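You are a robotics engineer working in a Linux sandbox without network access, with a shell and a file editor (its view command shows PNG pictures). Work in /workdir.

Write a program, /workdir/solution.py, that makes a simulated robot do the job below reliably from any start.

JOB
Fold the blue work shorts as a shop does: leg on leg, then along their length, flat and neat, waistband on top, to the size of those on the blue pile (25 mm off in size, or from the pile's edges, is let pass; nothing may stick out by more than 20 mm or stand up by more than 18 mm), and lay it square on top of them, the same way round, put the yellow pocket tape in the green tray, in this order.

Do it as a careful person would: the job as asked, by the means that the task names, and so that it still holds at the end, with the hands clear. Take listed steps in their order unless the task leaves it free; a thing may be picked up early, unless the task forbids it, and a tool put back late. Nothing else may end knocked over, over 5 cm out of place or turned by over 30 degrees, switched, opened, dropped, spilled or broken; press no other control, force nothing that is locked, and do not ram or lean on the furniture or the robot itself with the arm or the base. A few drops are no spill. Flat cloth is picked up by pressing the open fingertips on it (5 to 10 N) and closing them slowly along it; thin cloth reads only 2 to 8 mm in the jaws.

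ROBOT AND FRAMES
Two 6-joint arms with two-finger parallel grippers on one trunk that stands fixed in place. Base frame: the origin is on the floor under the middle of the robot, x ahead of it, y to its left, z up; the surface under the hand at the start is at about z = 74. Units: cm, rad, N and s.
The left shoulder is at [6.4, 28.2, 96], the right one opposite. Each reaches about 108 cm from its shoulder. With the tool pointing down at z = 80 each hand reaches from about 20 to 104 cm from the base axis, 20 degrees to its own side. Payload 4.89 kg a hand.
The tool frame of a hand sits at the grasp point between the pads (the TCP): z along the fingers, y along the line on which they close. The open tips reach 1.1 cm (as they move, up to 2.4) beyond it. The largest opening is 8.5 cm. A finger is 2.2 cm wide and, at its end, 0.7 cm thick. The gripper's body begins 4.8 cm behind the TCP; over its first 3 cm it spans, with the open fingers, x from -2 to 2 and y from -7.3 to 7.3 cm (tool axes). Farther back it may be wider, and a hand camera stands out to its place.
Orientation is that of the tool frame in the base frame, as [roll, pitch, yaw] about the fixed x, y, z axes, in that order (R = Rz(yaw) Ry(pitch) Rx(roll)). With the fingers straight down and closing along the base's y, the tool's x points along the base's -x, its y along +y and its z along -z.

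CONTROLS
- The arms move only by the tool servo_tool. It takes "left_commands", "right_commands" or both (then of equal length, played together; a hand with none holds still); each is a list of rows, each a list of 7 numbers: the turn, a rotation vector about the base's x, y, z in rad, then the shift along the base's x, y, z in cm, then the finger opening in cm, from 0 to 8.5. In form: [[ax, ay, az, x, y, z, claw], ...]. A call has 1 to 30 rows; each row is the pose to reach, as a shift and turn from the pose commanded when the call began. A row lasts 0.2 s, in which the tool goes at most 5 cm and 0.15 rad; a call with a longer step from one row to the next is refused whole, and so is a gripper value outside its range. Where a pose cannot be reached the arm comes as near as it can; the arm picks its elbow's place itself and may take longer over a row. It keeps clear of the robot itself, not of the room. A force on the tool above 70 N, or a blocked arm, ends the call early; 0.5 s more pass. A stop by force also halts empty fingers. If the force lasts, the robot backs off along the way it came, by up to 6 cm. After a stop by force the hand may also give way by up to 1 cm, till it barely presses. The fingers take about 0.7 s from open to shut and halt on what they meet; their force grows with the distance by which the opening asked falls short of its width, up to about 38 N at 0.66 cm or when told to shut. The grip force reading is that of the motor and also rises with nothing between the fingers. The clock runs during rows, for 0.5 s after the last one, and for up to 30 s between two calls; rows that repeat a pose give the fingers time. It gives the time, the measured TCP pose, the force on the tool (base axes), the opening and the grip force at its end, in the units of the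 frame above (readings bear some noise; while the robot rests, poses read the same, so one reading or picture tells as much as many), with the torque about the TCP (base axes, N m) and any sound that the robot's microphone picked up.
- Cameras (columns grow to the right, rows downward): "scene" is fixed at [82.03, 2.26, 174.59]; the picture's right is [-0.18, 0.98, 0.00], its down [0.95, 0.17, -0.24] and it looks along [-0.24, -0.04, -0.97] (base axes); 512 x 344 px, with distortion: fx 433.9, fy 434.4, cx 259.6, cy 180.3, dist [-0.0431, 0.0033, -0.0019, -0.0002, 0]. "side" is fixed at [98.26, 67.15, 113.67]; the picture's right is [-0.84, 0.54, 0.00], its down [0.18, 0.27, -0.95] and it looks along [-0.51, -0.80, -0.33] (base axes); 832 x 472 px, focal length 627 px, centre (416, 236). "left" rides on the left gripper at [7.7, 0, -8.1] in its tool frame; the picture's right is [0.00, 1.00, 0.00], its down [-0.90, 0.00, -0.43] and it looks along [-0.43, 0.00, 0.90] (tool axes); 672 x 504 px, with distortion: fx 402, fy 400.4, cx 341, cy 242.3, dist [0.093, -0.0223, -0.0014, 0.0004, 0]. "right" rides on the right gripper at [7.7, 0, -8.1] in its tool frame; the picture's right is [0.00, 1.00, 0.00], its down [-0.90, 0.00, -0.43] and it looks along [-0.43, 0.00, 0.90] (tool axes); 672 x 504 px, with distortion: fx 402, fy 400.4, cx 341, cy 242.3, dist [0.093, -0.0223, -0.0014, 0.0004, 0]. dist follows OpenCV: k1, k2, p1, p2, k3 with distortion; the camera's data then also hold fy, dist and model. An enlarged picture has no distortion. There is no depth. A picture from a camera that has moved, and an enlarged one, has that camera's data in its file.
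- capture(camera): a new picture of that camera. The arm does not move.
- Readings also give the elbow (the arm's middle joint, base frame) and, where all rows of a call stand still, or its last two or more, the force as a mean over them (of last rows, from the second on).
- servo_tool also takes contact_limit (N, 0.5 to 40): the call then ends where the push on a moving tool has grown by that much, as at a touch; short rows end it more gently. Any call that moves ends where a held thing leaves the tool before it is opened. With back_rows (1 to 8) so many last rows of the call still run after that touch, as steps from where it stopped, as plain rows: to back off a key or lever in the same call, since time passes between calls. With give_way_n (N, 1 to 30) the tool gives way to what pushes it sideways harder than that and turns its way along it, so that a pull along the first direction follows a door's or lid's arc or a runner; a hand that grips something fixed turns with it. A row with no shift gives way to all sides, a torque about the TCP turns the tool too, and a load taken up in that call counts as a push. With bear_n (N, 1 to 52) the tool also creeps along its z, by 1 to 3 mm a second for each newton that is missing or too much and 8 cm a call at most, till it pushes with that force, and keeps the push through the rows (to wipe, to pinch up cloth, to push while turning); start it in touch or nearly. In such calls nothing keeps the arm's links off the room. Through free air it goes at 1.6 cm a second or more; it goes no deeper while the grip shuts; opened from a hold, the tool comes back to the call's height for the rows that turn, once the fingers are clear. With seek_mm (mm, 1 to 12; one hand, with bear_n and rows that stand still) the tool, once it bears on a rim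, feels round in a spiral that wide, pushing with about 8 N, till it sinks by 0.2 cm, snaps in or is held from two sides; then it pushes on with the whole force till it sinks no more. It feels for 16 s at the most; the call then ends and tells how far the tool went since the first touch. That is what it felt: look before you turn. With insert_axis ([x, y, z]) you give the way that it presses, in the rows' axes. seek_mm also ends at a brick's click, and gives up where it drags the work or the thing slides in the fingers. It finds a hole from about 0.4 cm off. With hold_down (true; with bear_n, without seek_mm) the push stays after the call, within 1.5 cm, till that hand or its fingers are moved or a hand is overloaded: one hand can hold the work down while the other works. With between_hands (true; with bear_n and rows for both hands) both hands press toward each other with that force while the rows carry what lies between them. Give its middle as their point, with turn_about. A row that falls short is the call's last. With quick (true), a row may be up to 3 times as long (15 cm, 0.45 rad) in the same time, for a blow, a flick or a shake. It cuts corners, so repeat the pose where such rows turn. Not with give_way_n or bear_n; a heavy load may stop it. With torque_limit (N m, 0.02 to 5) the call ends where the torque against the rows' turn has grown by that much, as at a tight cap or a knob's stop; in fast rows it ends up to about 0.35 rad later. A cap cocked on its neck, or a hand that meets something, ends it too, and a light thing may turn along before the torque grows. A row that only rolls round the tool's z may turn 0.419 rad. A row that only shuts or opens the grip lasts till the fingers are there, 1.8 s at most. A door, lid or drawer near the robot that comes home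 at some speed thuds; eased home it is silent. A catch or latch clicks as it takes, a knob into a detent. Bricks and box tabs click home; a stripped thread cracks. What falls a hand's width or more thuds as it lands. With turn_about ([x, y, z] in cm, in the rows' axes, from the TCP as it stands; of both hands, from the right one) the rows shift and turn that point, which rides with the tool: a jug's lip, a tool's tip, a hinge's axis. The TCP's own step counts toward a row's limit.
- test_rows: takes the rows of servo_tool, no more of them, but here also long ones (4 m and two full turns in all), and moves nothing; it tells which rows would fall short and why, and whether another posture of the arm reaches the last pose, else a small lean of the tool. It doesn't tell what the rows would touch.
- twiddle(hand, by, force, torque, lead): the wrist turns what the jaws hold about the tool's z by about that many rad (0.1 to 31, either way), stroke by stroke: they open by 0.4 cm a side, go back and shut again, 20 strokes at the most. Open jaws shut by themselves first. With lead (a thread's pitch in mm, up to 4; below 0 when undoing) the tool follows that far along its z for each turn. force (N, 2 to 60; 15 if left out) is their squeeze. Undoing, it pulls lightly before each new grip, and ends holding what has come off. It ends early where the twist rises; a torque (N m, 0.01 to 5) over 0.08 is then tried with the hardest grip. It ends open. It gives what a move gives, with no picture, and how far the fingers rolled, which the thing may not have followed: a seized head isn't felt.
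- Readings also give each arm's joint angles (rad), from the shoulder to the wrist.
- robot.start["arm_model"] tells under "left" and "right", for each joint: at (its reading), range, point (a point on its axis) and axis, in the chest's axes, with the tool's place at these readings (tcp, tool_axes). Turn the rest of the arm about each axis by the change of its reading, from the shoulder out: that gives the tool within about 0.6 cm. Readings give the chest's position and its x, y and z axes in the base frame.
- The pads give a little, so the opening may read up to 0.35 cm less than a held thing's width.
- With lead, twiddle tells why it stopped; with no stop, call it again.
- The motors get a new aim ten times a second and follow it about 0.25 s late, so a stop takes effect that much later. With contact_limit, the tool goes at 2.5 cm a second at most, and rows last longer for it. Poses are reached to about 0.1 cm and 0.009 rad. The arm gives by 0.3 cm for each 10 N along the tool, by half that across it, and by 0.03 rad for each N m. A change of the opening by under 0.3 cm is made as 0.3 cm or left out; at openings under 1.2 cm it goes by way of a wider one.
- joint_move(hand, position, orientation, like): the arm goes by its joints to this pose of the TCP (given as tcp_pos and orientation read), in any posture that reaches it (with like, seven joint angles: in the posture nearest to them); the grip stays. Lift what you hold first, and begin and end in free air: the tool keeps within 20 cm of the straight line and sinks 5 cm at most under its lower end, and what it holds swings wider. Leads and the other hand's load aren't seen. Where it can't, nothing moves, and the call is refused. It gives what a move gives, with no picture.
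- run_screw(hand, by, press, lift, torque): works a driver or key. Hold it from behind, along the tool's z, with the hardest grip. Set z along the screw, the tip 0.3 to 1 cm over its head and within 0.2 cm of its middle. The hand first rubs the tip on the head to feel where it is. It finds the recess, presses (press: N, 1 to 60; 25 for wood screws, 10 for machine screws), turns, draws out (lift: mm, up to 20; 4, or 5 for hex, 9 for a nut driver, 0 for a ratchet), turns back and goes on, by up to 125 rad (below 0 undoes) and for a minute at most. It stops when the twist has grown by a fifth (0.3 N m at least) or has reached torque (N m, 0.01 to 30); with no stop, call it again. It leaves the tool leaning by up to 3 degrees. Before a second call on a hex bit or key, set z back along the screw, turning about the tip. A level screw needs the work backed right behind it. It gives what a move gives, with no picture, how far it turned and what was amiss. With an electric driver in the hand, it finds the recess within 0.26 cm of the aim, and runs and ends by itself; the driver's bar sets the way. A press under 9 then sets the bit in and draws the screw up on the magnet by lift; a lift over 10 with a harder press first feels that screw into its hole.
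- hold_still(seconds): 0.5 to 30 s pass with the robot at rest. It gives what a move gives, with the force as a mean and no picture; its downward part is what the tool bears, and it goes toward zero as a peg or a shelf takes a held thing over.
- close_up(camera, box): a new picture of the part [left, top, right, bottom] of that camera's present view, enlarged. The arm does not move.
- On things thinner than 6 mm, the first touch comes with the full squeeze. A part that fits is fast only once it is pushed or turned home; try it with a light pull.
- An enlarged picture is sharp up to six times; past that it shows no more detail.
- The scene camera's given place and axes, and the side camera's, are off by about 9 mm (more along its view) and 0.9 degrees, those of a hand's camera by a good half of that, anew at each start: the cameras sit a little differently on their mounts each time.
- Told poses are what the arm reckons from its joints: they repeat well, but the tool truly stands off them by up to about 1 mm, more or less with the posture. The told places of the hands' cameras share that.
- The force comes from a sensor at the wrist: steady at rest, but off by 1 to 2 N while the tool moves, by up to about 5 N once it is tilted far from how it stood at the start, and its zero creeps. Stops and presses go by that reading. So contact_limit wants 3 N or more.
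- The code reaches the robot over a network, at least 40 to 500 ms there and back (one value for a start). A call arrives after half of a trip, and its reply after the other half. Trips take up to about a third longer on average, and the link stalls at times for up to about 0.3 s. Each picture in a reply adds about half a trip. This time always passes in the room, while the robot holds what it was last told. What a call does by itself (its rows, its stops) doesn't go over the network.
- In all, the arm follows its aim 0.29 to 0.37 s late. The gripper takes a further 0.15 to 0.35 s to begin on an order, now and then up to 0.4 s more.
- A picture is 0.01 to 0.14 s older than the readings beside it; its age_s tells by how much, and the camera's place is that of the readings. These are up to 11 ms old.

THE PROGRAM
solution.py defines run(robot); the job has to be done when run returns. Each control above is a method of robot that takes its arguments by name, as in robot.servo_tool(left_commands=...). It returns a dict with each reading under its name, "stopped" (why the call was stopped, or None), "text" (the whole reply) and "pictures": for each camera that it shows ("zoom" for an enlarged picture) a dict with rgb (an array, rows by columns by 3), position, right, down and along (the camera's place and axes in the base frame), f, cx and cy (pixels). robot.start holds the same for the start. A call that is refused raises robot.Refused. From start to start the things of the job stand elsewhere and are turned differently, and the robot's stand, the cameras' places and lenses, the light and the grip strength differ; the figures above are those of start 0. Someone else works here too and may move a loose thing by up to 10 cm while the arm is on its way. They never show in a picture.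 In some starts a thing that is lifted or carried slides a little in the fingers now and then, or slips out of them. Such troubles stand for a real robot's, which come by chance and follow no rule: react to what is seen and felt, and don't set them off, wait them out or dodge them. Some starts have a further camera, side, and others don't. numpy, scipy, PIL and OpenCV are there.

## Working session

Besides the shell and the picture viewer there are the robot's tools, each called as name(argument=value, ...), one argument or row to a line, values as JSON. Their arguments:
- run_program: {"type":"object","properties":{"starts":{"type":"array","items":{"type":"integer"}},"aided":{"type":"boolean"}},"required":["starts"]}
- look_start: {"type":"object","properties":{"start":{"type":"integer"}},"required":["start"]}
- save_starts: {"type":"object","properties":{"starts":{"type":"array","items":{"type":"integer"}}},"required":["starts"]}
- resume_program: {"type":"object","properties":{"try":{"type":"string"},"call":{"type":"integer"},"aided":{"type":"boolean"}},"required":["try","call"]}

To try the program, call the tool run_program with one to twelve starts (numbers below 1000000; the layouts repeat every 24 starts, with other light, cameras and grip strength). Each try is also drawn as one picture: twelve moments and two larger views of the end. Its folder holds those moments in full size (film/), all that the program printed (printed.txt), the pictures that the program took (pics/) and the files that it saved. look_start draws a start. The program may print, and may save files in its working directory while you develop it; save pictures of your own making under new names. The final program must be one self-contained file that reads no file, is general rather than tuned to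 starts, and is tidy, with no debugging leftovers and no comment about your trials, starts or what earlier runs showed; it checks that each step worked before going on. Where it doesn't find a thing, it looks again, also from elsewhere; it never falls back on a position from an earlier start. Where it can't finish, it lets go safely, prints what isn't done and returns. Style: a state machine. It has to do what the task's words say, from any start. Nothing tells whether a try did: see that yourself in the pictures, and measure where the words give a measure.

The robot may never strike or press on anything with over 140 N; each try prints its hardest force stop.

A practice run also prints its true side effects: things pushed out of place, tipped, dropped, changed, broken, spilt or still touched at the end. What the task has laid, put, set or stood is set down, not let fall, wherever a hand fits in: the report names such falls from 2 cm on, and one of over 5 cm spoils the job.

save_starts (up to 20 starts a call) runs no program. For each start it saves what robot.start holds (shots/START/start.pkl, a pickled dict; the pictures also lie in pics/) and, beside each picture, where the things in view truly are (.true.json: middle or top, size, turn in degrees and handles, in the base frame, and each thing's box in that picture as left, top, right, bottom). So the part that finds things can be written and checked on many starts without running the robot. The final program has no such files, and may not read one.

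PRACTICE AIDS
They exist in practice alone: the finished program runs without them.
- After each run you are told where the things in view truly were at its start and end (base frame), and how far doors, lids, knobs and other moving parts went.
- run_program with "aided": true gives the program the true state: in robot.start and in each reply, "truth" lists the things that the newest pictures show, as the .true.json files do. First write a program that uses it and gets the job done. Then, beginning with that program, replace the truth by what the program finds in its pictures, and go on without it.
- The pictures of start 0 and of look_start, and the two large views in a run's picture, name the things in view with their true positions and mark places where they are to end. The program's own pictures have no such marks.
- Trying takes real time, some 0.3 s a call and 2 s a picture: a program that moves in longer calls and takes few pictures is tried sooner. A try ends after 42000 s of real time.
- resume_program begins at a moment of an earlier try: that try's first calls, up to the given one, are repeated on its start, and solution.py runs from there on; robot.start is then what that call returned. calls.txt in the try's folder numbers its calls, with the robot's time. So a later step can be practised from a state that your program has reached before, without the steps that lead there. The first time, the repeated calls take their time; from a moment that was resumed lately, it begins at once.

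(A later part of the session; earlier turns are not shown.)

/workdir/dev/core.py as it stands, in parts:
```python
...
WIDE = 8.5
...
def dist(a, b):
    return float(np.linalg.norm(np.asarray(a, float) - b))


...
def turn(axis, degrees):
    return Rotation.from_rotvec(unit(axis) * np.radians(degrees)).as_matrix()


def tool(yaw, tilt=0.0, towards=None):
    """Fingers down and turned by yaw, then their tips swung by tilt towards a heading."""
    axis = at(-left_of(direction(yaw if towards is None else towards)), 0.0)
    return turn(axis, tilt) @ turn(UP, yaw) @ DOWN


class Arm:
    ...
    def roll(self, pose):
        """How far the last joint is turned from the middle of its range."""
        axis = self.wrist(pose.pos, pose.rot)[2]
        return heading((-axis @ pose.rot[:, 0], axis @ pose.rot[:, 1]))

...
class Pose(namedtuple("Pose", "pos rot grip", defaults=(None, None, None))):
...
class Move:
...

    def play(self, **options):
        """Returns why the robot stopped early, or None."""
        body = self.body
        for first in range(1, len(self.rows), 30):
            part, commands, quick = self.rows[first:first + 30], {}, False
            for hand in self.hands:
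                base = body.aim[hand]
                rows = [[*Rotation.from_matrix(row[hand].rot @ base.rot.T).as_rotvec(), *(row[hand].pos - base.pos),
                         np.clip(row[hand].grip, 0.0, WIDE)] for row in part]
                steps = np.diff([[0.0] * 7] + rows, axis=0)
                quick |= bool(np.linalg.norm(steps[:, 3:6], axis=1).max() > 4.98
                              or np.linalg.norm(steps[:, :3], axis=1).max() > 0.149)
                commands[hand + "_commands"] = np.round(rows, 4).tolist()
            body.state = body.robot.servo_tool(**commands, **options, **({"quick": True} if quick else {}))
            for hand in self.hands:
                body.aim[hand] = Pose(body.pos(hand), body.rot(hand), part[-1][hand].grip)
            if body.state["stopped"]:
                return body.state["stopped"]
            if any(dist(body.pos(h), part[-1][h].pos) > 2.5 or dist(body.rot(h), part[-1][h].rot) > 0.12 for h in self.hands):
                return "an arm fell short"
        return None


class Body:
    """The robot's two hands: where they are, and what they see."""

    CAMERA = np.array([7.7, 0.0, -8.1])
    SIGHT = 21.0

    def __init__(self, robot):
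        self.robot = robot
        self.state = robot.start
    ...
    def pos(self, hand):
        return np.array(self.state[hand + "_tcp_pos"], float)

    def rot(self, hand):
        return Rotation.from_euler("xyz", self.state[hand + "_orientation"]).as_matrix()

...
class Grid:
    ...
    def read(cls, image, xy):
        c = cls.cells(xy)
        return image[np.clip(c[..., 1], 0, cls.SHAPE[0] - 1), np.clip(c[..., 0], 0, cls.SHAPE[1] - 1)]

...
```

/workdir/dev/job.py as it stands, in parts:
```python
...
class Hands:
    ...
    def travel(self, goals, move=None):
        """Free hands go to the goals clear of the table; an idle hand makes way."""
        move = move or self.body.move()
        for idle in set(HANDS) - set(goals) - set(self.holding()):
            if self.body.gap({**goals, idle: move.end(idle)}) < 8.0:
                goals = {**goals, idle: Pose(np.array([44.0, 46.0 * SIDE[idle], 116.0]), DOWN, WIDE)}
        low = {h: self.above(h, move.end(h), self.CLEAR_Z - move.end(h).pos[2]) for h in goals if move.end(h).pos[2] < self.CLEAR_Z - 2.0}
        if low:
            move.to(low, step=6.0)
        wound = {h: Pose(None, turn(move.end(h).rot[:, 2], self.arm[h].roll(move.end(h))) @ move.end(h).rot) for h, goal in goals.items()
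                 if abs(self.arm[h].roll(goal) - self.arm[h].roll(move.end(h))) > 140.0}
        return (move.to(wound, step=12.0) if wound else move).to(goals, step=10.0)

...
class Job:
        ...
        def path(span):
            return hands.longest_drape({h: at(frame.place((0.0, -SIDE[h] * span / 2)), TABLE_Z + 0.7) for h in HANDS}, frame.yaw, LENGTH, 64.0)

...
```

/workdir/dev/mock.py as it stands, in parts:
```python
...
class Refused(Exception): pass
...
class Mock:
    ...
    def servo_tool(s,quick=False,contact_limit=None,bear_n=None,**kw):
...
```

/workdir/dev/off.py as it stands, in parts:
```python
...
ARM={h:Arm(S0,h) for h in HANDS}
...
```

```bash
cd /workdir/dev; cat dbg.py e10.py mk.sh; cat mock.py; cat off.py
```

```text
import time, pickle, traceback
np.set_printoptions(precision=1, suppress=True, linewidth=220, legacy='1.25')
T0 = time.time()
LOG = open('log.txt', 'w')
def log(*a): print(*a, file=LOG, flush=True)
def r1(v): return np.round(np.array(v, float), 1).tolist()
HEAPS = {0: (87.1, 3.3), 1: (76.9, -0.4), 2: (91.5, 17.5), 3: (76.5, -0.6), 4: (77.9, 15.9), 5: (88.6, 5.3), 6: (46.7, 5.7), 7: (84.2, 0.5), 8: (84.7, -3.9), 9: (77.6, -0.5), 10: (81.2, -0.4), 11: (58.1, 1.4), 12: (78.3, 5.8), 13: (81.3, 4.2), 14: (90.3, 14.0), 15: (74.2, 2.3), 16: (74.3, 0.9), 17: (79.1, 6.2), 18: (75.4, 16.9), 19: (75.6, 7.8), 20: (86.5, 16.5), 21: (60.2, 0.4), 22: (84.6, 5.6), 23: (89.9, -2.8)}
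class Spy:
    """dev only: logs every call"""
    def __init__(s, robot):
        s.r = robot; s.start = robot.start; s.Refused = robot.Refused; s.n = 0; s.last = robot.start; s.truth = robot.start.get('truth'); s.tag = ''; s.known = None; s.body = None
    def shorts(s):
        for t in s.truth or []:
            if 'own_corners' in t: s.known = t
        return s.known
    def __getattr__(s, name):
        def call(**kw):
            r = getattr(s.r, name)(**kw); s.n += 1
            s.truth = r.get('truth', s.truth)
            if name == 'capture':
                p = dict(r['pictures'][kw['camera']]); l = s.last
                p['state'] = {k: v for k, v in l.items() if k.startswith(('left_', 'right_'))}; p['truth'] = s.truth; p['camera'] = kw['camera']; p['tag'] = s.tag
                p['mounting'] = s.body.mounting.get(kw['camera'], np.zeros(6))
                p['rgb'] = cv2.imencode('.png', p['rgb'], [cv2.IMWRITE_PNG_COMPRESSION, 1])[1]
                pickle.dump(p, open('cap%03d.pkl' % s.n, 'wb'))
                log('  #%d capture %s %s' % (s.n, kw['camera'], s.tag))
            elif 'left_tcp_pos' in r:
                s.last = r
                n = len(kw.get('left_commands', kw.get('right_commands', [])))
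                log('  #%d rows %d wall %.0f t %.1f' % (s.n, n, time.time() - T0, r['time']), (r['stopped'] or '')[:110],
                    *['%s %s F%s o%.2f' % (h[0].upper(), np.array(r[h + '_tcp_pos']), np.array(r[h + '_wrist_force']), r[h + '_opening']) for h in HANDS if h + '_commands' in kw])
                for line in r['text'].split('\n'):
                    if any(w in line for w in ('out of reach', 'short by', 'sound', 'heard', 'slip', 'left the')): log('     !', line[:220])
                t = s.shorts()
                if t: log('       own', t['own_corners'], 'neck', t['neck'], 'top', t['top_z'], 'open', t['lies_open'])
            return r
        return call
def gaze(eye, target):
    sight = unit(target - eye); y = unit(np.cross(UP, sight)); z = turn(y, 15.5) @ sight
    rot = np.column_stack([np.cross(y, z), y, z]); return Pose(eye - rot @ Body.CAMERA, rot, WIDE)
class Logged(Job):
    CAP = 270.0
    def __init__(s, robot):
        s.spy = Spy(robot); super().__init__(s.spy); s.spy.body = s.body; t = s.spy.shorts()
        s.layout = getattr(robot, 'layout', None) if hasattr(robot, 'cloth') else t and min(HEAPS, key=lambda n: dist(HEAPS[n], t['centre'][:2]))
        s.trail = []
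    def tag(s, t): s.spy.tag = t; log('==', t)
    def snap(s, *cams):
        for c in cams:
            try: s.body.capture(c)
            except s.spy.Refused: pass
    def own(s, frame):
        t = s.spy.shorts()
        if not t: return ''
        f = lambda q: r1([*frame.local(q[:2]), q[2]])
        return 'C %s W %s %s H %s %s top %s box %s' % (f(t['neck']), *[f(t['own_corners'][k]) for k in (2, 3, 0, 1)], t['top_z'], [f(q)[:2] for q in t.get('corners', [])])
    def step(s, state):
        s.tag(state.name); s.trail.append(state.name)
        if s.spy.last['time'] > s.CAP and state not in (State.CHECK_STACK, State.STOW_TAPE, State.CHECK_TAPE): print('time cap'); return State.GIVE_UP
        try: nxt = super().step(state)
        except (Trouble, s.spy.Refused) as e: log('TROUBLE', repr(e)[:300]); s.tag('trouble'); s.snap('scene', 'side'); raise
        sc = s.scene
        if state is State.CALIBRATE:
            log('mount', {h: np.round(m, 2).tolist() for h, m in s.body.mounting.items()}, 'pile', sc.pile.origin, sc.pile.yaw, 'tray', sc.tray.origin, sc.tray.yaw, 'tape', sc.tape.origin, 'table', sc.table.middle, sc.table.yaw, sc.table.half)
            log([t for t in s.spy.truth or [] if 'own_corners' not in t])
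        if state is State.INSPECT: log('area', s.shorts.area, 'waist', s.waist)
        if state in (State.LEG_ON_LEG, State.CHECK_LEGS) and s.doubled: log('doubled', s.doubled.origin, s.doubled.yaw, s.own(s.doubled), 'twist', s.hands.twist)
        if state is State.CHECK_LEGS and s.shorts:
            shape = s.doubled.place(HALF_SHORTS); log('covers', s.shorts.covers(shape, sc.table, 2.5), 'beyond', s.shorts.beyond(shape), 'pile', sc.pile.origin, sc.pile.yaw); s.snap('side')
        return nxt
    def run(s):
        try: super().run()
        except Exception: log(traceback.format_exc()); print(traceback.format_exc()[-700:]); s.snap('scene', 'side', 'left', 'right')
        print(' '.join(s.trail), 't %.0f' % s.spy.last['time'])
class Dev(Logged):
    def __init__(s, robot):
        super().__init__(robot)
        s.DIRECT, s.unpinch, s.DROOP = {1: (True, True, 36.0), 10: (True, False, 36.0), 12: (False, True, 36.0), 19: (True, True, 28.0), 23: (False, False, 36.0), 5: (True, False, 44.0)}.get(s.layout, (True, s.layout % 2, 36.0))
        print('layout', s.layout, 'direct', s.DIRECT, 'unpinch', s.unpinch, 'droop', s.DROOP)
    def release_flat(s, move):
        if not s.unpinch: return super().release_flat(move)
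        b = s.body; move.to({h: Pose(move.end(h).pos - 0.3 * UP) for h in HANDS}).run()
        b.move().wait(HANDS, 2).wait(HANDS, 5, grip=5.5).wait(HANDS, 2).run(bear_n=4.0)
        b.move().to({h: Pose(b.pos(h) - 5.0 * b.rot(h)[:, 2]) for h in HANDS}, step=2.5).run()
    def stack(s):
        b, hands, P = s.body, s.hands, s.scene.pile; span = hands.span(); reach = s.reach_over_pile(span); log('reach', reach, 'span', span)
        move = hands.lift(b.move(), 22.0)
        for k, (stride, dip) in enumerate(((12.0, 0.3), (12.0, 3.5), (12.0, 7.0), (8.0, 2.0), (float(np.clip(1.3 * (30.0 - reach), 0.0, 14.0)), 2.0))):
            s.wind_up(move, reach, span, stride).run(); hands.check_holds()
            if not k: log('hang', s.own(P)); s.snap('side')
            s.swing(reach, span, stride, dip).run(); log('swing', reach, stride, dip, s.own(P)); s.snap('side')
            move = b.move().to(s.over_pile(reach, s.HANG, span))
        s.draw_down(reach, span).run(); log('down', s.own(P)); s.snap('side')
        hands.let_go(b.move(), HANDS, 2.6).run(); log('released', s.own(P))
        return State.CHECK_STACK
    def views(s):
        P = s.scene.pile
        s.hands.look({'right': s.body.viewpoint('right', P.place((13.0, 15.0)), 44.0), 'left': gaze(at(P.place((-2.0, -36.0)), TABLE_Z + 16.0), at(P.place((12.0, 10.0)), PILE_TOP))}); s.snap('side')
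    def check_stack(s):
        b, hands, P = s.body, s.hands, s.scene.pile
        s.views(); print('end', s.own(P)); log(s.spy.truth); s.tag('pat')
        for ab in ((24.0, 2.8), (24.5, 16.0), (17.5, 8.0), (2.0, 2.8), (2.0, 24.5)):
            p = first(hands.pinch_options('right', P.place(ab), P.yaw, 30, height=4.6, opening=0.5))
            if not p: continue
            pose = p.pose._replace(grip=0.0)
            hands.travel({'right': hands.above('right', pose, 5.0)}).to({'right': pose}, step=2.5).run()
            b.move().wait(['right'], 6).run(bear_n=8.0); z = hands.tips()['right'][2]
            b.move().shift(['right'], 5.0 * UP, grip=0.4).run(); log('pat', ab, 'tip z %.2f' % z, s.own(P))
        s.views(); print('patted', s.own(P))
        s.undone.pop(0); return State.STOW_TAPE
    def stow_tape(s):
        old = s.hands.set_tape_down
        def down(hand): s.snap(hand); old(hand)
        s.hands.set_tape_down = down
        try: return super().stow_tape()
        finally: s.hands.set_tape_down = old
def run(robot): Dev(robot).run()
cd /workdir/dev; cat core.py job.py dbg.py $1 > ../solution.py
"""kinematic robot + crude one-layer cloth, to catch bugs offline"""
import sys,os,pickle,json,importlib.util,copy
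sys.path.insert(0,'/workdir/dev')
import numpy as np, cv2
from scipy.spatial import Delaunay
from scipy.spatial.transform import Rotation
import core as C
from t2 import truth as shot_truth
HALF=[(0,18.8),(4,19),(27,27.2),(46.5,29.7),(46.5,5.5),(28.7,0)]
PILES={0:(84.8,-33.2,6.5),1:(87.7,-42.8,-9.5),2:(94.4,-22.3,16.4),4:(86,-24,0),14:(92,-23,-10),16:(86,-39,5),18:(85,-24,-5),20:(90,-25,5)}
class Refused(Exception): pass
class Cloth:
    def __init__(s,centre,rng):
        poly=np.array(HALF+[(a,-b) for a,b in HALF[-2::-1]],np.float32)
        rim=C.along_outline(poly,3.6); g=np.array([(a,b) for a in np.arange(3,54,3.5) for b in np.arange(-31.5,32,3.5) if cv2.pointPolygonTest(poly,(float(a),float(b)),True)>2])
        s.uv=np.vstack([rim,g]); T=Delaunay(s.uv).simplices
        s.T=np.array([t for t in T if cv2.pointPolygonTest(poly,tuple(map(float,s.uv[t].mean(0))),True)>0.2])
        E=np.unique(np.sort(np.vstack([s.T[:,[0,1]],s.T[:,[1,2]],s.T[:,[0,2]]]),1),axis=0); s.E=E
        n=len(s.uv); s.L=np.linalg.norm(s.uv[E[:,0]]-s.uv[E[:,1]],axis=1)
        from scipy.sparse import coo_matrix, csgraph
        d=np.linalg.norm(s.uv[:,None]-s.uv,axis=2); mid=(s.uv[:,None]+s.uv)/2
        ok=(d<11)&~((mid[...,0]>29)&(s.uv[:,None,1]*s.uv[None,:,1]<0)); s.geo=csgraph.shortest_path(np.where(ok,d,0))
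        s.B=np.argwhere(np.triu(ok&(d>5.5)&(d<7.6))); s.LB=d[s.B[:,0],s.B[:,1]]
        mk=lambda E:coo_matrix((np.r_[np.ones(len(E)),-np.ones(len(E))],(np.r_[E[:,0],E[:,1]],np.r_[np.arange(len(E)),np.arange(len(E))])),(n,len(E))).tocsr()
        s.M=mk(E); s.MB=mk(s.B); s.MT=s.M.T.tocsr(); s.MBT=s.MB.T.tocsr()
        s.own=[np.argmin(np.linalg.norm(s.uv-p,axis=1)) for p in ((46.5,30),(46.5,-30),(0,-18.8),(0,18.8),(0,0))]
        D=Delaunay(s.uv); s.lines=[]
        for q in (np.linspace((4,-18.5),(4,18.5),20),np.linspace((4,0),(28.3,0),14)):
            k=D.find_simplex(q); w=np.einsum('nij,nj->ni',D.transform[k,:2],q-D.transform[k,2]); s.lines.append((D.simplices[k],np.c_[w,1-w.sum(1)]))
        x=s.uv.copy(); z=np.zeros(n)
        for nrm,off in (((0.35,-0.94),16),((-0.9,-0.43),-16),((0.1,1.0),21),((1,-0.2),44)):
            nrm=C.unit(nrm); dd=x@nrm-off; x=x-2*np.maximum(dd,0)[:,None]*nrm
        x=(x-(x.min(0)+x.max(0))/2)@C.turn(C.UP,180+rng.uniform(-30,30))[:2,:2].T+centre
        s.x=np.c_[x,np.full(n,74.3)]; s.v=np.zeros((n,3)); s.pins={}; s.awake=0
    def step(s,floor,pins,dt=0.0125):
        s.v[:,2]-=981*dt; s.v*=0.985; p=s.x+s.v*dt; fl=floor(s.x); touch=(p[:,2]<fl)&(s.x[:,2]>fl-4)
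        p[touch,:2]=s.x[touch,:2]
        for it in range(8):
            d=s.MT@p; l=np.sqrt((d*d).sum(1))+1e-9; p-=s.M@(d*(0.27*(l-s.L)/l)[:,None])
            if it%4==0: d=s.MBT@p; l=np.sqrt((d*d).sum(1))+1e-9; p-=s.MB@(d*(0.006*(l-s.LB)/l)[:,None])
            for i,q in pins:
                p[i]=q; 
                if it%4==3:
                    d=p-q; l=np.sqrt((d*d).sum(1))+1e-9; p-=d*(np.maximum(l-s.geo[i],0)/l)[:,None]
            p[touch,2]=np.maximum(p[touch,2],fl[touch])
        d=p[touch,:2]-s.x[touch,:2]; l=np.linalg.norm(d,axis=1,keepdims=True)+1e-9; p[touch,:2]=s.x[touch,:2]+d*np.maximum(l-0.06,0)/l
        s.v=(p-s.x)/dt; s.v[touch]*=0.3; s.x=p
class Mock:
    Refused=Refused
    def __init__(s,n,variant=None,slips=()):
        s.variant=variant; s.layout=n; s.start=st=pickle.load(open(f'/workdir/shots/{n}/start.pkl','rb')); th=shot_truth(n); s.t=0; s.slips=list(slips); s.calls=0
        tr=th.get('green tray',{'centre':[42.1,-15.2],'yaw':-135}); s.tray=C.Frame(tr['centre'][:2],tr['yaw']+90)
        p=th.get('pile'); c=(*p['centre'][:2],p['yaw']+90) if p else PILES[n]; s.pile=C.Frame(C.Frame(c[:2],c[2]).place(-C.PILE_SIZE/2),c[2]); s.warn=[]
        s.tape=np.array(th['yellow pocket tape']['centre']); s.cloth=Cloth(np.array(th['blue work shorts']['centre'][:2]),np.random.default_rng(n))
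        s.table=s.tray.place([(-8.5,24.5),(53,24.5),(53,-85.5),(-8.5,-85.5)])
        s.floor=np.where(C.Grid.fill(s.pile.place(C.PILE_OUTLINE)),77.5,np.where(C.Grid.fill(s.table),74.3,0.0))
        s.arm={h:C.Arm(st,h) for h in C.HANDS}; s.P={h:np.array(st[h+'_tcp_pos']) for h in C.HANDS}
        s.R={h:Rotation.from_euler('xyz',st[h+'_orientation']).as_matrix() for h in C.HANDS}; s.G={h:8.5 for h in C.HANDS}; s.held={}; s.cam=copy.deepcopy(st['pictures']); s.warn=[]
        st['truth']=s.truth(); s.film=[]
    def truth(s):
        x=s.cloth.x; o=np.round(x[s.cloth.own],1).tolist()
        return [dict(name='blue work shorts',centre=[0,0,0],own_corners=o[:4],neck=o[4],top_z=round(x[:,2].max(),1),lies_open=0)]
    def reply(s,stopped=None):
        r=dict(time=s.t,stopped=stopped,text='',truth=s.truth(),pictures={})
        for h in C.HANDS:
            k=s.held.get(h); r.update({h+'_tcp_pos':s.P[h].tolist(),h+'_orientation':Rotation.from_matrix(s.R[h]).as_euler('xyz').tolist(),h+'_wrist_force':[0,0,0],h+'_finger_force':0,
               h+'_opening':s.G[h] if k is None else 5.1 if k=='tape' else 0.48*k[1]})
        return r
    def hold_still(s,seconds): s.t+=seconds+0.5; return s.reply()
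    def servo_tool(s,quick=False,contact_limit=None,bear_n=None,**kw):
        s.calls+=1; rows={h:np.array(kw[h+'_commands']) for h in C.HANDS if h+'_commands' in kw}; base={h:(s.P[h].copy(),s.R[h].copy()) for h in rows}; n=len(next(iter(rows.values()))); s.t+=1.1
        for r in rows.values():
            d=np.diff(np.vstack([np.zeros(7),r]),axis=0); k=3 if quick else 1
            if len(r)!=n or n>30 or np.linalg.norm(d[:,3:6],axis=1).max()>5*k or np.linalg.norm(d[:,:3],axis=1).max()>0.15*k+0.01 or r[:,6].min()<0 or r[:,6].max()>8.5 or np.isnan(r).any(): raise Refused(str(d))
        for i in range(n):
            old={h:s.P[h]+1.8*s.R[h][:,2] for h in C.HANDS}; dt=0.2
            for h,r in rows.items():
                p=base[h][0]+r[i,3:6]; R=Rotation.from_rotvec(r[i,:3]).as_matrix()@base[h][1]
                if contact_limit: dt=max(dt,C.dist(p,s.P[h])/2.5)
                if not s.arm[h].reaches(p,R,0.0): s.warn.append(f'call {s.calls} row {i} {h} unreachable {p.round(0)}')
                ax=s.arm[h].wrist(p,R)[2]
                if ax@R[:,0]>0.98: s.warn.append(f'call {s.calls} row {i} {h} joint6')
                low=min((p+R@q)[2] for q in ([0,7.3,-4.8],[0,-7.3,-4.8],[10,0,-8.1]))
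                if low<75: s.warn.append(f'call {s.calls} row {i} {h} body low {low:.1f}')
                s.P[h],s.R[h],s.G[h]=p,R,r[i,6]; tip=p+1.8*R[:,2]
                if h in s.held and s.G[h]>(5.2 if s.held[h]=='tape' else 1.5):
                    if s.held[h]=='tape': s.tape[2]=75.4
                    del s.held[h]
                elif h not in s.held and s.G[h]<4.6 and C.dist(s.tape[:2],p[:2])<1.5 and p[2]<78: s.held[h]='tape'
                elif h not in s.held and s.G[h]<0.1:
                    d=np.linalg.norm(s.cloth.x-tip,axis=1); idx=[]
                    for j in np.argsort(d):
                        if d[j]<2.8 and all(s.cloth.geo[j,q]>9 for q in idx): idx.append(j)
                    if idx: s.held[h]=(idx,len(idx))
                if s.held.get(h)=='tape': s.tape=p-[0,0,1.1]
            a,b=(s.arm[h].spheres(s.P[h],s.R[h]) for h in C.HANDS); gap=(np.linalg.norm(a[:,None,:3]-b[:,:3],axis=2)-a[:,None,3]-b[:,3]).min()
            if gap<-3.5: s.warn.append(f'call {s.calls} row {i} gap {gap:.1f}')
            hc=[h for h in s.held if s.held[h]!='tape']; s.cloth.awake=6 if hc else s.cloth.awake-1; s.t+=dt
            if s.cloth.awake>0:
                for u in np.arange(1,17)/16:
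                    s.cloth.step(lambda x:C.Grid.read(s.floor,x[:,:2]),[(j,old[h]+u*(s.P[h]+1.8*s.R[h][:,2]-old[h])) for h in hc for j in s.held[h][0]])
            if s.slips and s.t>s.slips[0] and s.held:
                s.slips.pop(0); h=list(s.held)[-1]
                if s.held.pop(h)=='tape': s.tape[2]=75.4
                for _ in range(80): s.cloth.step(lambda x:C.Grid.read(s.floor,x[:,:2]),[(j,s.P[k]) for k in s.held if s.held[k]!='tape' for j in s.held[k][0]])
                return s.reply('a held thing left the tool')
            if len(hc)==2:
                over=C.dist(s.P['left'],s.P['right'])-min(s.cloth.geo[a,b] for a in s.held['left'][0] for b in s.held['right'][0])
                if contact_limit and over>-1: return s.reply('the force on the tool changed by as much as was asked')
                if over>2.5: s.warn.append(f'call {s.calls} row {i} overstretch {over:.1f}')
        return s.reply()
    def capture(s,camera):
        if camera not in s.cam: raise Refused('no such camera')
        s.calls+=1; s.t+=0.35; p=dict(s.cam[camera])
        if camera in C.HANDS:
            R=s.R[camera]; p.update(position=s.P[camera]+R@[7.7,0,-8.1],right=R@[0,1,0],down=R@C.unit([-.9,0,-.43]),along=R@C.unit([-.43,0,.9]))
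        im=np.zeros_like(p['rgb'])+np.uint8([95,95,100])
        def fill(pts,col):
            px,d=C.project(p,pts)
            if d.min()>3 and np.abs(px).max()<1500: cv2.fillPoly(im,[np.int32(px*8)],col,shift=3)
        flat=lambda q,z:np.c_[q,np.full(len(q),z)]
        for a in np.arange(-8.5,53,6.15):
            for b in np.arange(-85.5,24,5.5): fill(flat(s.tray.place([(a,b),(a+6.15,b),(a+6.15,b+5.5),(a,b+5.5)]),74),(205,192,180))
        fill(flat(s.pile.place(C.along_outline(C.PILE_OUTLINE,3)),76.8),(70,76,92)); fill(flat(s.tray.place([(-4.2,-7),(4.2,-7),(4.2,7),(-4.2,7)]),76),(30,110,45))
        ring=np.array([C.direction(a) for a in range(0,360,30)]); fill(flat(s.tape[:2]+2.5*ring,s.tape[2]+1.2),(215,160,20)); fill(flat(s.tape[:2]+1.3*ring,s.tape[2]+1.2),(35,35,38))
        for t in s.cloth.T[np.argsort(s.cloth.x[s.cloth.T,2].mean(1))]: fill(s.cloth.x[t],(70,76,92))
        for idx,w in s.cloth.lines:
            px,d=C.project(p,(s.cloth.x[idx]*w[...,None]).sum(1))
            if d.min()>3 and np.abs(px).max()<1500: cv2.polylines(im,[np.int32(px*8)],False,(52,57,70),2,cv2.LINE_AA,3)
        p['rgb']=im; r=s.reply(); r['pictures']={camera:p}
        if camera in C.HANDS: s.film.append(im[::-1,::-1,::-1])
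        return r
if __name__=='__main__':
    from mont import mont
    for n in map(int,sys.argv[1].split(',')):
        d=f'/tmp/mock/{n}'; os.makedirs(d,exist_ok=True); os.chdir(d); os.system('rm -f *')
        spec=importlib.util.spec_from_file_location('sol','/workdir/solution.py'); sol=importlib.util.module_from_spec(spec); spec.loader.exec_module(sol)
        m=Mock(n,tuple(sys.argv[2].split(',')) if len(sys.argv)>2 and sys.argv[2]!='-' else None,[float(x) for x in sys.argv[3].split(',')] if len(sys.argv)>3 else ()); sol.run(m)
        print('start',n,'t %.0f'%m.t,'warnings',len(m.warn),m.warn[::max(1,len(m.warn)//5)][:6])
        if m.film: cv2.imwrite('film.png',mont([np.ascontiguousarray(f) for f in m.film[4:]],5,340))
import sys,pickle,glob,re; sys.path.insert(0,'/workdir/dev')
from core import *
from mont import mont
np.set_printoptions(precision=1,suppress=True,linewidth=220)
S0=pickle.load(open('/workdir/shots/3/start.pkl','rb'))
ARM={h:Arm(S0,h) for h in HANDS}
def cap(f):
    p=pickle.load(open(f,'rb')); p['rgb']=cv2.imdecode(p['rgb'],1); s=p['state']
    p['hidden']=robot_mask(p,p['camera'],{h:(ARM[h],np.array(s[h+'_tcp_pos']),Rotation.from_euler('xyz',s[h+'_orientation']).as_matrix(),s[h+'_opening']) for h in HANDS})
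    return p
def caps(run): return sorted(glob.glob(f'/workdir/runs/{run}/**/cap*.pkl',recursive=True))
def show(img):
    "grid image -> robot's view (x up, y left), BGR"
    if img.ndim==2: img=np.dstack([img.astype(np.uint8)*255]*3)
    return np.ascontiguousarray(img.transpose(1,0,2)[::-1,::-1,::-1])
def poly(img,pts,col,closed=True,w=1): cv2.polylines(img,[Grid.cells(pts).reshape(-1,1,2)],closed,col,w)
def dot(img,p,col,r=4): cv2.circle(img,tuple(int(v) for v in Grid.cells(np.asarray(p)[:2])),r,col,-1)
def ortho_of(ps,z=74.7,box=(35,125,-55,65),scale=1,own=True):
    img=np.zeros(Grid.SHAPE+(3,),np.uint8)
    for p in ps:
        v=TopView(p,z); img[v.seen]=v.rgb[v.seen]
    img=(255*(img/255.)**0.7).astype(np.uint8)
    if own:
        for t in ps[-1]['truth'] or []:
            if 'own_corners' in t:
                for k,c in enumerate(t['own_corners']+[t['neck']]): dot(img,c,[(255,0,0),(255,0,0),(0,255,0),(0,255,0),(255,255,0)][k],3)
    (c0,r0),(c1,r1)=Grid.cells((box[0],box[2])),Grid.cells((box[1],box[3]))
    return show(img[r0:r1,c0:c1])
def groups(run):
    G=[]
    for f in caps(run):
        p=cap(f); p['n']=int(f[-7:-4])
        if G and G[-1][-1]['tag']==p['tag'] and G[-1][-1]['n']==p['n']-1: G[-1].append(p)
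        else: G.append([p])
    return G
def raw(p):
    im=(255*(p['rgb']/255.)**0.7).astype(np.uint8)[...,::-1]
    return np.ascontiguousarray(im[::-1,::-1] if p['camera'] in HANDS and np.array(p['down'])[2]>0.3 else im)
def zoom(p,c,half=22,z=75.0,px=18,gain=2.0,ticks=True):
    "top view around c, x up / y left, ticks each 10 cm"
    hx,hy=(half,half) if np.isscalar(half) else half
    X,Y=np.meshgrid(c[0]+hx-np.arange(int(2*hx*px))/px,c[1]+hy-np.arange(int(2*hy*px))/px,indexing='ij')
    ps=p if isinstance(p,list) else [p]; out=np.zeros(X.shape+(3,),np.uint8)
    for q in ps:
        pix,d=project(q,np.dstack([X,Y,np.full(X.shape,z)]))
        ok=cv2.remap(np.uint8(~q['hidden']),pix,None,cv2.INTER_NEAREST).astype(bool)&(d>1)
        if len(ps)==1: ok[:]=True
        out[ok]=cv2.remap(q['rgb'],pix,None,cv2.INTER_CUBIC)[ok]
    im=np.ascontiguousarray((255*(1-np.exp(-gain*out/255.)) /(1-np.exp(-gain))).astype(np.uint8)[...,::-1])
    if ticks:
        for x in range(0,140,10):
            for y in range(-80,80,10):
                u,v=int((c[1]+hy-y)*px),int((c[0]+hx-x)*px); cv2.drawMarker(im,(u,v),(0,0,255),0,5)
                if 0<v<im.shape[0] and 0<=u<10*px: cv2.putText(im,str(x),(2,v),0,0.4,(0,0,255),1)
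                if 0<u<im.shape[1] and 0<=v<10*px: cv2.putText(im,str(y),(u,10),0,0.4,(0,0,255),1)
    for t in ps[-1]['truth'] or []:
        if 'own_corners' in t:
            for k,q in enumerate(t['own_corners']+[t['neck']]): cv2.circle(im,(int((c[1]+hy-q[1])*px),int((c[0]+hx-q[0])*px)),4,[(0,0,255),(0,128,255),(0,255,0),(0,160,0),(0,255,255)][k],-1)
    return im
```

```bash
cd /workdir/dev; python3 - <<'E'
s=open('core.py').read()
old=s[s.index('    def play(self, **options):'):s.index('class Body:')]
new='''    def play(self, **options):
        """Returns why the robot stopped early, or None."""
        body, todo = self.body, self.rows[1:]
        while todo:
            rows = {h: np.array([self.command(body.aim[h], row[h]) for row in todo[:30]]) for h in self.hands}
            turned = np.max([np.linalg.norm(r[:, :3], axis=1) for r in rows.values()], axis=0)
            count = max(int(np.cumprod(turned < 2.0).sum()), 1)
            steps = np.vstack([np.diff(r[:count], axis=0, prepend=0.0) for r in rows.values()])
            quick = np.linalg.norm(steps[:, 3:6], axis=1).max() > 4.98 or np.linalg.norm(steps[:, :3], axis=1).max() > 0.149
            commands = {h + "_commands": np.round(r[:count], 4).tolist() for h, r in rows.items()}
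            body.state = body.robot.servo_tool(**commands, **options, **({"quick": True} if quick else {}))
            last, todo = todo[count - 1], todo[count:]
            for hand in self.hands:
                body.aim[hand] = Pose(body.pos(hand), body.rot(hand), last[hand].grip)
            if body.state["stopped"]:
                return body.state["stopped"]
            if any(dist(body.pos(h), last[h].pos) > 2.5 or dist(body.rot(h), last[h].rot) > 0.12 for h in self.hands):
                return "an arm fell short"
        return None

    @staticmethod
    def command(base, pose):
        return [*Rotation.from_matrix(pose.rot @ base.rot.T).as_rotvec(), *(pose.pos - base.pos), np.clip(pose.grip, 0.0, WIDE)]


'''
s=s.replace(old,new); open('core.py','w').write(s)
s=open('mock.py').read()
s=s.replace("raise Refused(str(d))","raise Refused('bad rows %.2f %.2f'%(np.linalg.norm(d[:,3:6],axis=1).max(),np.linalg.norm(d[:,:3],axis=1).max()))")
open('mock.py','w').write(s)
E
cat > /tmp/t.py <<'E'
import sys; sys.path.insert(0,'/workdir/dev')
from off import *
a=ARM['right']
for yaw in (-100,-50,0,50,100):
    p=Pose(np.array([80,-20,90.]),tool(yaw,15,0)); r=a.roll(p)
    q=Pose(p.pos,turn(p.rot[:,2],r)@p.rot); print(yaw,round(r,1),round(a.roll(q),1))
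E
python3 /tmp/t.py; sh mk.sh e10.py; nproc; (for n in 1 10 12 19 23 5; do python3 mock.py $n > /tmp/m$n.txt 2>&1 & done; wait); for n in 1 10 12 19 23 5; do cut -c1-400 /tmp/m$n.txt; done
```

```text
-100 107.0 -146.0
-50 57.0 114.0
0 7.0 14.0
50 -43.0 -86.0
100 -93.0 174.0
2
layout 1 direct True unpinch True droop 36.0
end C [11.1, 7.3, 77.5] W [20.3, 20.8, 77.5] [18.9, 24.0, 77.5] H [12.6, 27.1, 77.5] [15.3, 26.0, 77.5] top 82.0 box []
patted C [1.9, 23.4, 77.5] W [6.5, 14.6, 77.5] [12.2, 18.9, 77.5] H [12.6, 27.1, 77.5] [15.7, 25.9, 77.5] top 82.0 box []
SURVEY CALIBRATE PARK_TAPE INSPECT LIFT_HEAP TAKE_TAIL SPREAD INSPECT REGRIP SPREAD INSPECT REGRIP SPREAD INSPECT REGRIP SPREAD INSPECT REGRIP SPREAD INSPECT LEG_ON_LEG CHECK_LEGS FOLD STACK CHECK_STACK STOW_TAPE CHECK_TAPE t 317
start 1 t 317 warnings 4 ['call 117 row 3 left unreachable [ 73. -28.  88.]', 'call 117 row 3 left joint6', 'call 117 row 4 left unreachable [ 73. -28.  88.]', 'call 117 row 4 left joint6']
layout 10 direct True unpinch False droop 36.0
time cap
Not done: fold the shorts and lay them on the pile
Not done: put the tape in the tray
SURVEY CALIBRATE PARK_TAPE INSPECT LIFT_HEAP TAKE_TAIL SPREAD INSPECT REGRIP SPREAD INSPECT LIFT_HEAP TAKE_TAIL SPREAD INSPECT LEG_ON_LEG CHECK_LEGS LEG_ON_LEG CHECK_LEGS INSPECT REGRIP SPREAD INSPECT LIFT_HEAP TAKE_TAIL SPREAD INSPECT LIFT_HEAP TAKE_TAIL SPREAD t 288
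start 10 t 288 warnings 5 ['call 65 row 4 gap -3.6', 'call 65 row 5 gap -3.5', 'call 66 row 20 overstretch 2.7', 'call 66 row 21 overstretch 2.7', 'call 66 row 22 overstretch 2.7']
layout 12 direct False unpinch True droop 36.0
end C [17.3, 10.8, 77.6] W [24.7, 24.1, 74.3] [24.4, 20.5, 74.3] H [19.6, 25.5, 75.6] [20.1, 22.5, 77.1] top 81.5 box []
patted C [11.9, 14.6, 77.5] W [20.7, 21.2, 74.4] [4.3, 24.1, 77.5] H [20.0, 26.2, 77.1] [20.0, 22.6, 78.1] top 82.2 box []
SURVEY CALIBRATE PARK_TAPE INSPECT LIFT_HEAP TAKE_TAIL SPREAD INSPECT OPEN_OUT INSPECT LEG_ON_LEG CHECK_LEGS FOLD STACK CHECK_STACK STOW_TAPE CHECK_TAPE t 239
start 12 t 239 warnings 0 []
layout 19 direct True unpinch True droop 28.0
TAKE_TAIL: the end of the shorts is not in view
TAKE_TAIL: the end of the shorts is not in view
TAKE_TAIL: the end of the shorts is not in view
TAKE_TAIL: the end of the shorts is not in view
TAKE_TAIL: the end of the shorts is not in view
TAKE_TAIL: the end of the shorts is not in view
TAKE_TAIL: the end of the shorts is not in view
Not done: fold the shorts and lay them on the pile
Not done: put the tape in the tray
SURVEY CALIBRATE PARK_TAPE INSPECT LIFT_HEAP TAKE_TAIL SPREAD INSPECT OPEN_OUT INSPECT REGRIP SPREAD INSPECT LEG_ON_LEG CHECK_LEGS LEG_ON_LEG CHECK_LEGS INSPECT LIFT_HEAP TAKE_TAIL TAKE_TAIL TAKE_TAIL TAKE_TAIL TAKE_TAIL TAKE_TAIL TAKE_TAIL t 279
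start 19 t 279 warnings 3 ['call 76 row 19 overstretch 2.7', 'call 76 row 20 overstretch 2.7', 'call 76 row 21 overstretch 2.7']
layout 23 direct False unpinch False droop 36.0
Not done: fold the shorts and lay them on the pile
Not done: put the tape in the tray
SURVEY CALIBRATE PARK_TAPE INSPECT LIFT_HEAP TAKE_TAIL SPREAD INSPECT REGRIP SPREAD INSPECT OPEN_OUT INSPECT OPEN_OUT INSPECT REGRIP SPREAD INSPECT REGRIP SPREAD INSPECT REGRIP SPREAD INSPECT OPEN_OUT t 236
start 23 t 236 warnings 0 []
layout 5 direct True unpinch False droop 44.0
Not done: fold the shorts and lay them on the pile
Not done: put the tape in the tray
SURVEY CALIBRATE PARK_TAPE INSPECT LIFT_HEAP TAKE_TAIL SPREAD INSPECT REGRIP SPREAD INSPECT OPEN_OUT INSPECT REGRIP SPREAD INSPECT REGRIP SPREAD INSPECT LEG_ON_LEG CHECK_LEGS INSPECT LIFT_HEAP TAKE_TAIL SPREAD INSPECT LIFT_HEAP TAKE_TAIL SPREAD t 271
start 5 t 271 warnings 49 ['call 76 row 8 overstretch 4.7', 'call 78 row 2 overstretch 4.5', 'call 78 row 11 overstretch 4.6', 'call 78 row 20 overstretch 4.9', 'call 79 row 6 overstretch 5.0', 'call 79 row 19 overstretch 4.0']
```

```bash
cd /workdir/dev; sed -i 's/turn(move.end(h).rot\[:, 2\], self.arm\[h\].roll(move.end(h)))/turn(move.end(h).rot[:, 2], -self.arm[h].roll(move.end(h)))/' job.py; grep -n "wound = " job.py; grep -n -A12 "== LIFT_HEAP" /tmp/mock/19/log.txt | tail -22 | cut -c1-220; grep -n -B3 -A25 "== LEG_ON_LEG" /tmp/mock/5/log.txt | cut -c1-220 | tail -40
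```

```text
116:        wound = {h: Pose(None, turn(move.end(h).rot[:, 2], -self.arm[h].roll(move.end(h))) @ move.end(h).rot) for h, goal in goals.items()
48-  #26 rows 3 wall 9 t 40.0  L [58.5  2.2 80.7] F[0 0 0] o0.48
49-       own [[58.8, 11.1, 74.3], [75.5, -3.8, 74.3], [62.7, 8.3, 74.3], [89.4, -0.9, 74.3]] neck [72.2, 1.8, 74.3] top 78.9 open 0
50-== TAKE_TAIL
51-  #27 rows 30 wall 9 t 47.1  L [ 67.  39. 101.] F[0 0 0] o0.48 R [ 60.5  -5.7 112.5] F[0 0 0] o8.50
52-       own [[62.7, 42.3, 91.2], [60.7, -5.9, 74.3], [65.2, -3.7, 74.3], [69.6, 10.8, 74.3]] neck [59.6, 7.6, 74.3] top 99.2 open 0
53-  #28 rows 2 wall 9 t 48.6  L [ 67.  39. 101.] F[0 0 0] o0.48 R [ 63.8   2.3 111.7] F[0 0 0] o8.50
54-       own [[65.3, 44.2, 91.0], [60.6, -5.7, 74.3], [65.2, -3.7, 74.3], [69.6, 10.8, 74.3]] neck [59.6, 7.6, 74.3] top 99.2 open 0
55-  #29 capture right TAKE_TAIL
--
172:== LIFT_HEAP
173-  #84 rows 8 wall 30 t 183.6  L [70.4 23.5 76.7] F[0 0 0] o4.50
174-       own [[64.9, 3.5, 74.3], [63.1, -3.9, 74.3], [91.4, 21.5, 74.3], [92.6, 18.6, 74.3]] neck [91.4, 32.4, 74.4] top 78.8 open 0
175-  #85 rows 12 wall 30 t 187.1  L [70.5 23.5 76.7] F[0 0 0] o1.92
176-       own [[65.0, 4.1, 74.3], [63.1, -3.9, 74.3], [91.5, 21.5, 74.3], [92.8, 18.8, 74.3]] neck [91.4, 32.2, 74.4] top 78.8 open 0
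177-  #86 rows 3 wall 30 t 188.8  L [70.4 23.5 80.7] F[0 0 0] o1.92
178-       own [[64.9, 4.4, 74.3], [63.1, -3.7, 74.3], [91.5, 21.5, 74.3], [92.9, 18.9, 74.3]] neck [91.3, 32.0, 74.4] top 79.0 open 0
179-== TAKE_TAIL
180-  #87 rows 30 wall 31 t 195.9  L [ 66.9  35.1 104.1] F[0 0 0] o1.92 R [ 44. -46. 116.] F[0 0 0] o8.50
181-       own [[66.1, 34.2, 77.0], [68.0, 28.1, 74.3], [68.2, 24.5, 74.3], [71.0, 29.1, 74.3]] neck [65.8, 35.4, 74.3] top 102.3 open 0
182-  #88 rows 8 wall 31 t 198.6  L [ 67.  39. 101.] F[0 0 0] o1.92 R [ 63.8   2.3 111.7] F[0 0 0] o8.50
183-       own [[66.1, 38.3, 74.3], [67.6, 29.2, 74.3], [68.1, 25.5, 74.3], [69.5, 32.8, 74.3]] neck [66.0, 34.8, 74.3] top 99.2 open 0
184-  #89 capture right TAKE_TAIL
151-  #73 capture left INSPECT
152-  #74 capture right INSPECT
153-area 1582.6875 waist Waist(seam=(array([94.9, 20.1]), array([69.6, 17.7])), grips=[(array([93.4, 36.1]), array([1. , 0.1])), (array([96.8,  3.9]), array([1. , 0.1]))], whole=True)
154:== LEG_ON_LEG
155-  #75 rows 9 wall 28 t 167.1  L [97.3 20.4 76.8] F[0 0 0] o4.50 R [71.8 17.9 76.8] F[0 0 0] o4.50
156-       own [[61.7, 49.1, 74.3], [63.2, -15.2, 74.3], [98.5, 3.7, 74.3], [97.6, 38.8, 74.3]] neck [99.5, 19.0, 74.3] top 79.1 open 0
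157-  #76 rows 12 wall 28 t 170.6  L [97.4 20.4 76.8] F[0 0 0] o0.48 R [71.9 17.9 76.8] F[0 0 0] o0.48
158-       own [[62.6, 48.3, 74.3], [63.3, -13.9, 74.3], [100.0, 6.7, 74.3], [97.6, 33.8, 74.3]] neck [95.2, 18.3, 74.3] top 78.7 open 0
159-  #77 rows 3 wall 28 t 172.3  L [97.3 20.4 80.8] F[0 0 0] o0.48 R [71.8 17.9 80.8] F[0 0 0] o0.48
160-       own [[62.8, 48.2, 74.3], [63.5, -13.8, 74.3], [100.1, 7.6, 74.3], [97.9, 33.2, 74.3]] neck [95.9, 18.4, 76.9] top 79.9 open 0
161-  #78 rows 23 wall 29 t 178.0  L [ 84.9 -12.2 134. ] F[0 0 0] o0.48 R [ 66.3 -13.1 116.1] F[0 0 0] o0.48
162-       own [[78.6, -13.3, 80.8], [79.1, -12.9, 80.7], [86.8, -13.7, 114.1], [88.3, -16.7, 114.6]] neck [85.6, -15.2, 131.2] top 131.2 open 0
163-  #79 rows 29 wall 30 t 184.9  L [82.5 44.  80.7] F[0 0 0] o2.60 R [63.9 25.5 80.7] F[0 0 0] o2.60
164-       own [[78.4, -6.4, 74.3], [76.9, -5.9, 74.3], [87.7, 28.7, 74.3], [92.4, 28.0, 74.3]] neck [85.2, 38.3, 77.2] top 79.0 open 0
165-doubled [87. 44.] 45.0 C [-5.3, 2.8, 77.2] W [-10.3, 11.3, 74.3] [-7.5, 15.1, 74.3] H [-41.7, 29.6, 74.3] [-42.4, 28.1, 74.3] top 79.0 box [] twist {'left': 1.7763568394002505e-15, 'right': 1.7763568394002505e-15}
166-== CHECK_LEGS
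167-  #80 rows 10 wall 30 t 188.0  L [ 72.8  19.  117.2] F[0 0 0] o8.50 R [ 79.6 -31.3 116.5] F[0 0 0] o8.50
168-       own [[78.4, -6.4, 74.3], [76.9, -5.9, 74.3], [87.7, 28.7, 74.3], [92.4, 28.0, 74.3]] neck [85.2, 38.3, 77.2] top 79.0 open 0
169-  #81 capture left CHECK_LEGS
170-  #82 capture right CHECK_LEGS
171-doubled [86.9 38.9] 33.57493342807214 C [-1.7, -0.5, 77.2] W [-5.0, 8.9, 74.3] [-1.4, 12.1, 74.3] H [-32.1, 33.0, 74.3] [-33.1, 31.8, 74.3] top 79.0 box [] twist {'left': 1.7763568394002505e-15, 'right': 1.7763568394
172-covers 0.6921662669864108 beyond 4.7492241859436035 pile [ 75.5 -17.9] 6.045285533991716
173-  #83 capture side CHECK_LEGS
174-== INSPECT
175-  #84 rows 5 wall 30 t 191.1  L [ 71.1  32.1 122.9] F[0 0 0] o8.50 R [ 69.   -3.6 122.1] F[0 0 0] o8.50
176-       own [[78.4, -6.4, 74.3], [76.9, -5.9, 74.3], [87.7, 28.7, 74.3], [92.4, 28.0, 74.3]] neck [85.2, 38.3, 77.2] top 79.0 open 0
177-  #85 capture left INSPECT
178-  #86 capture right INSPECT
179-area 675.5 waist None
```

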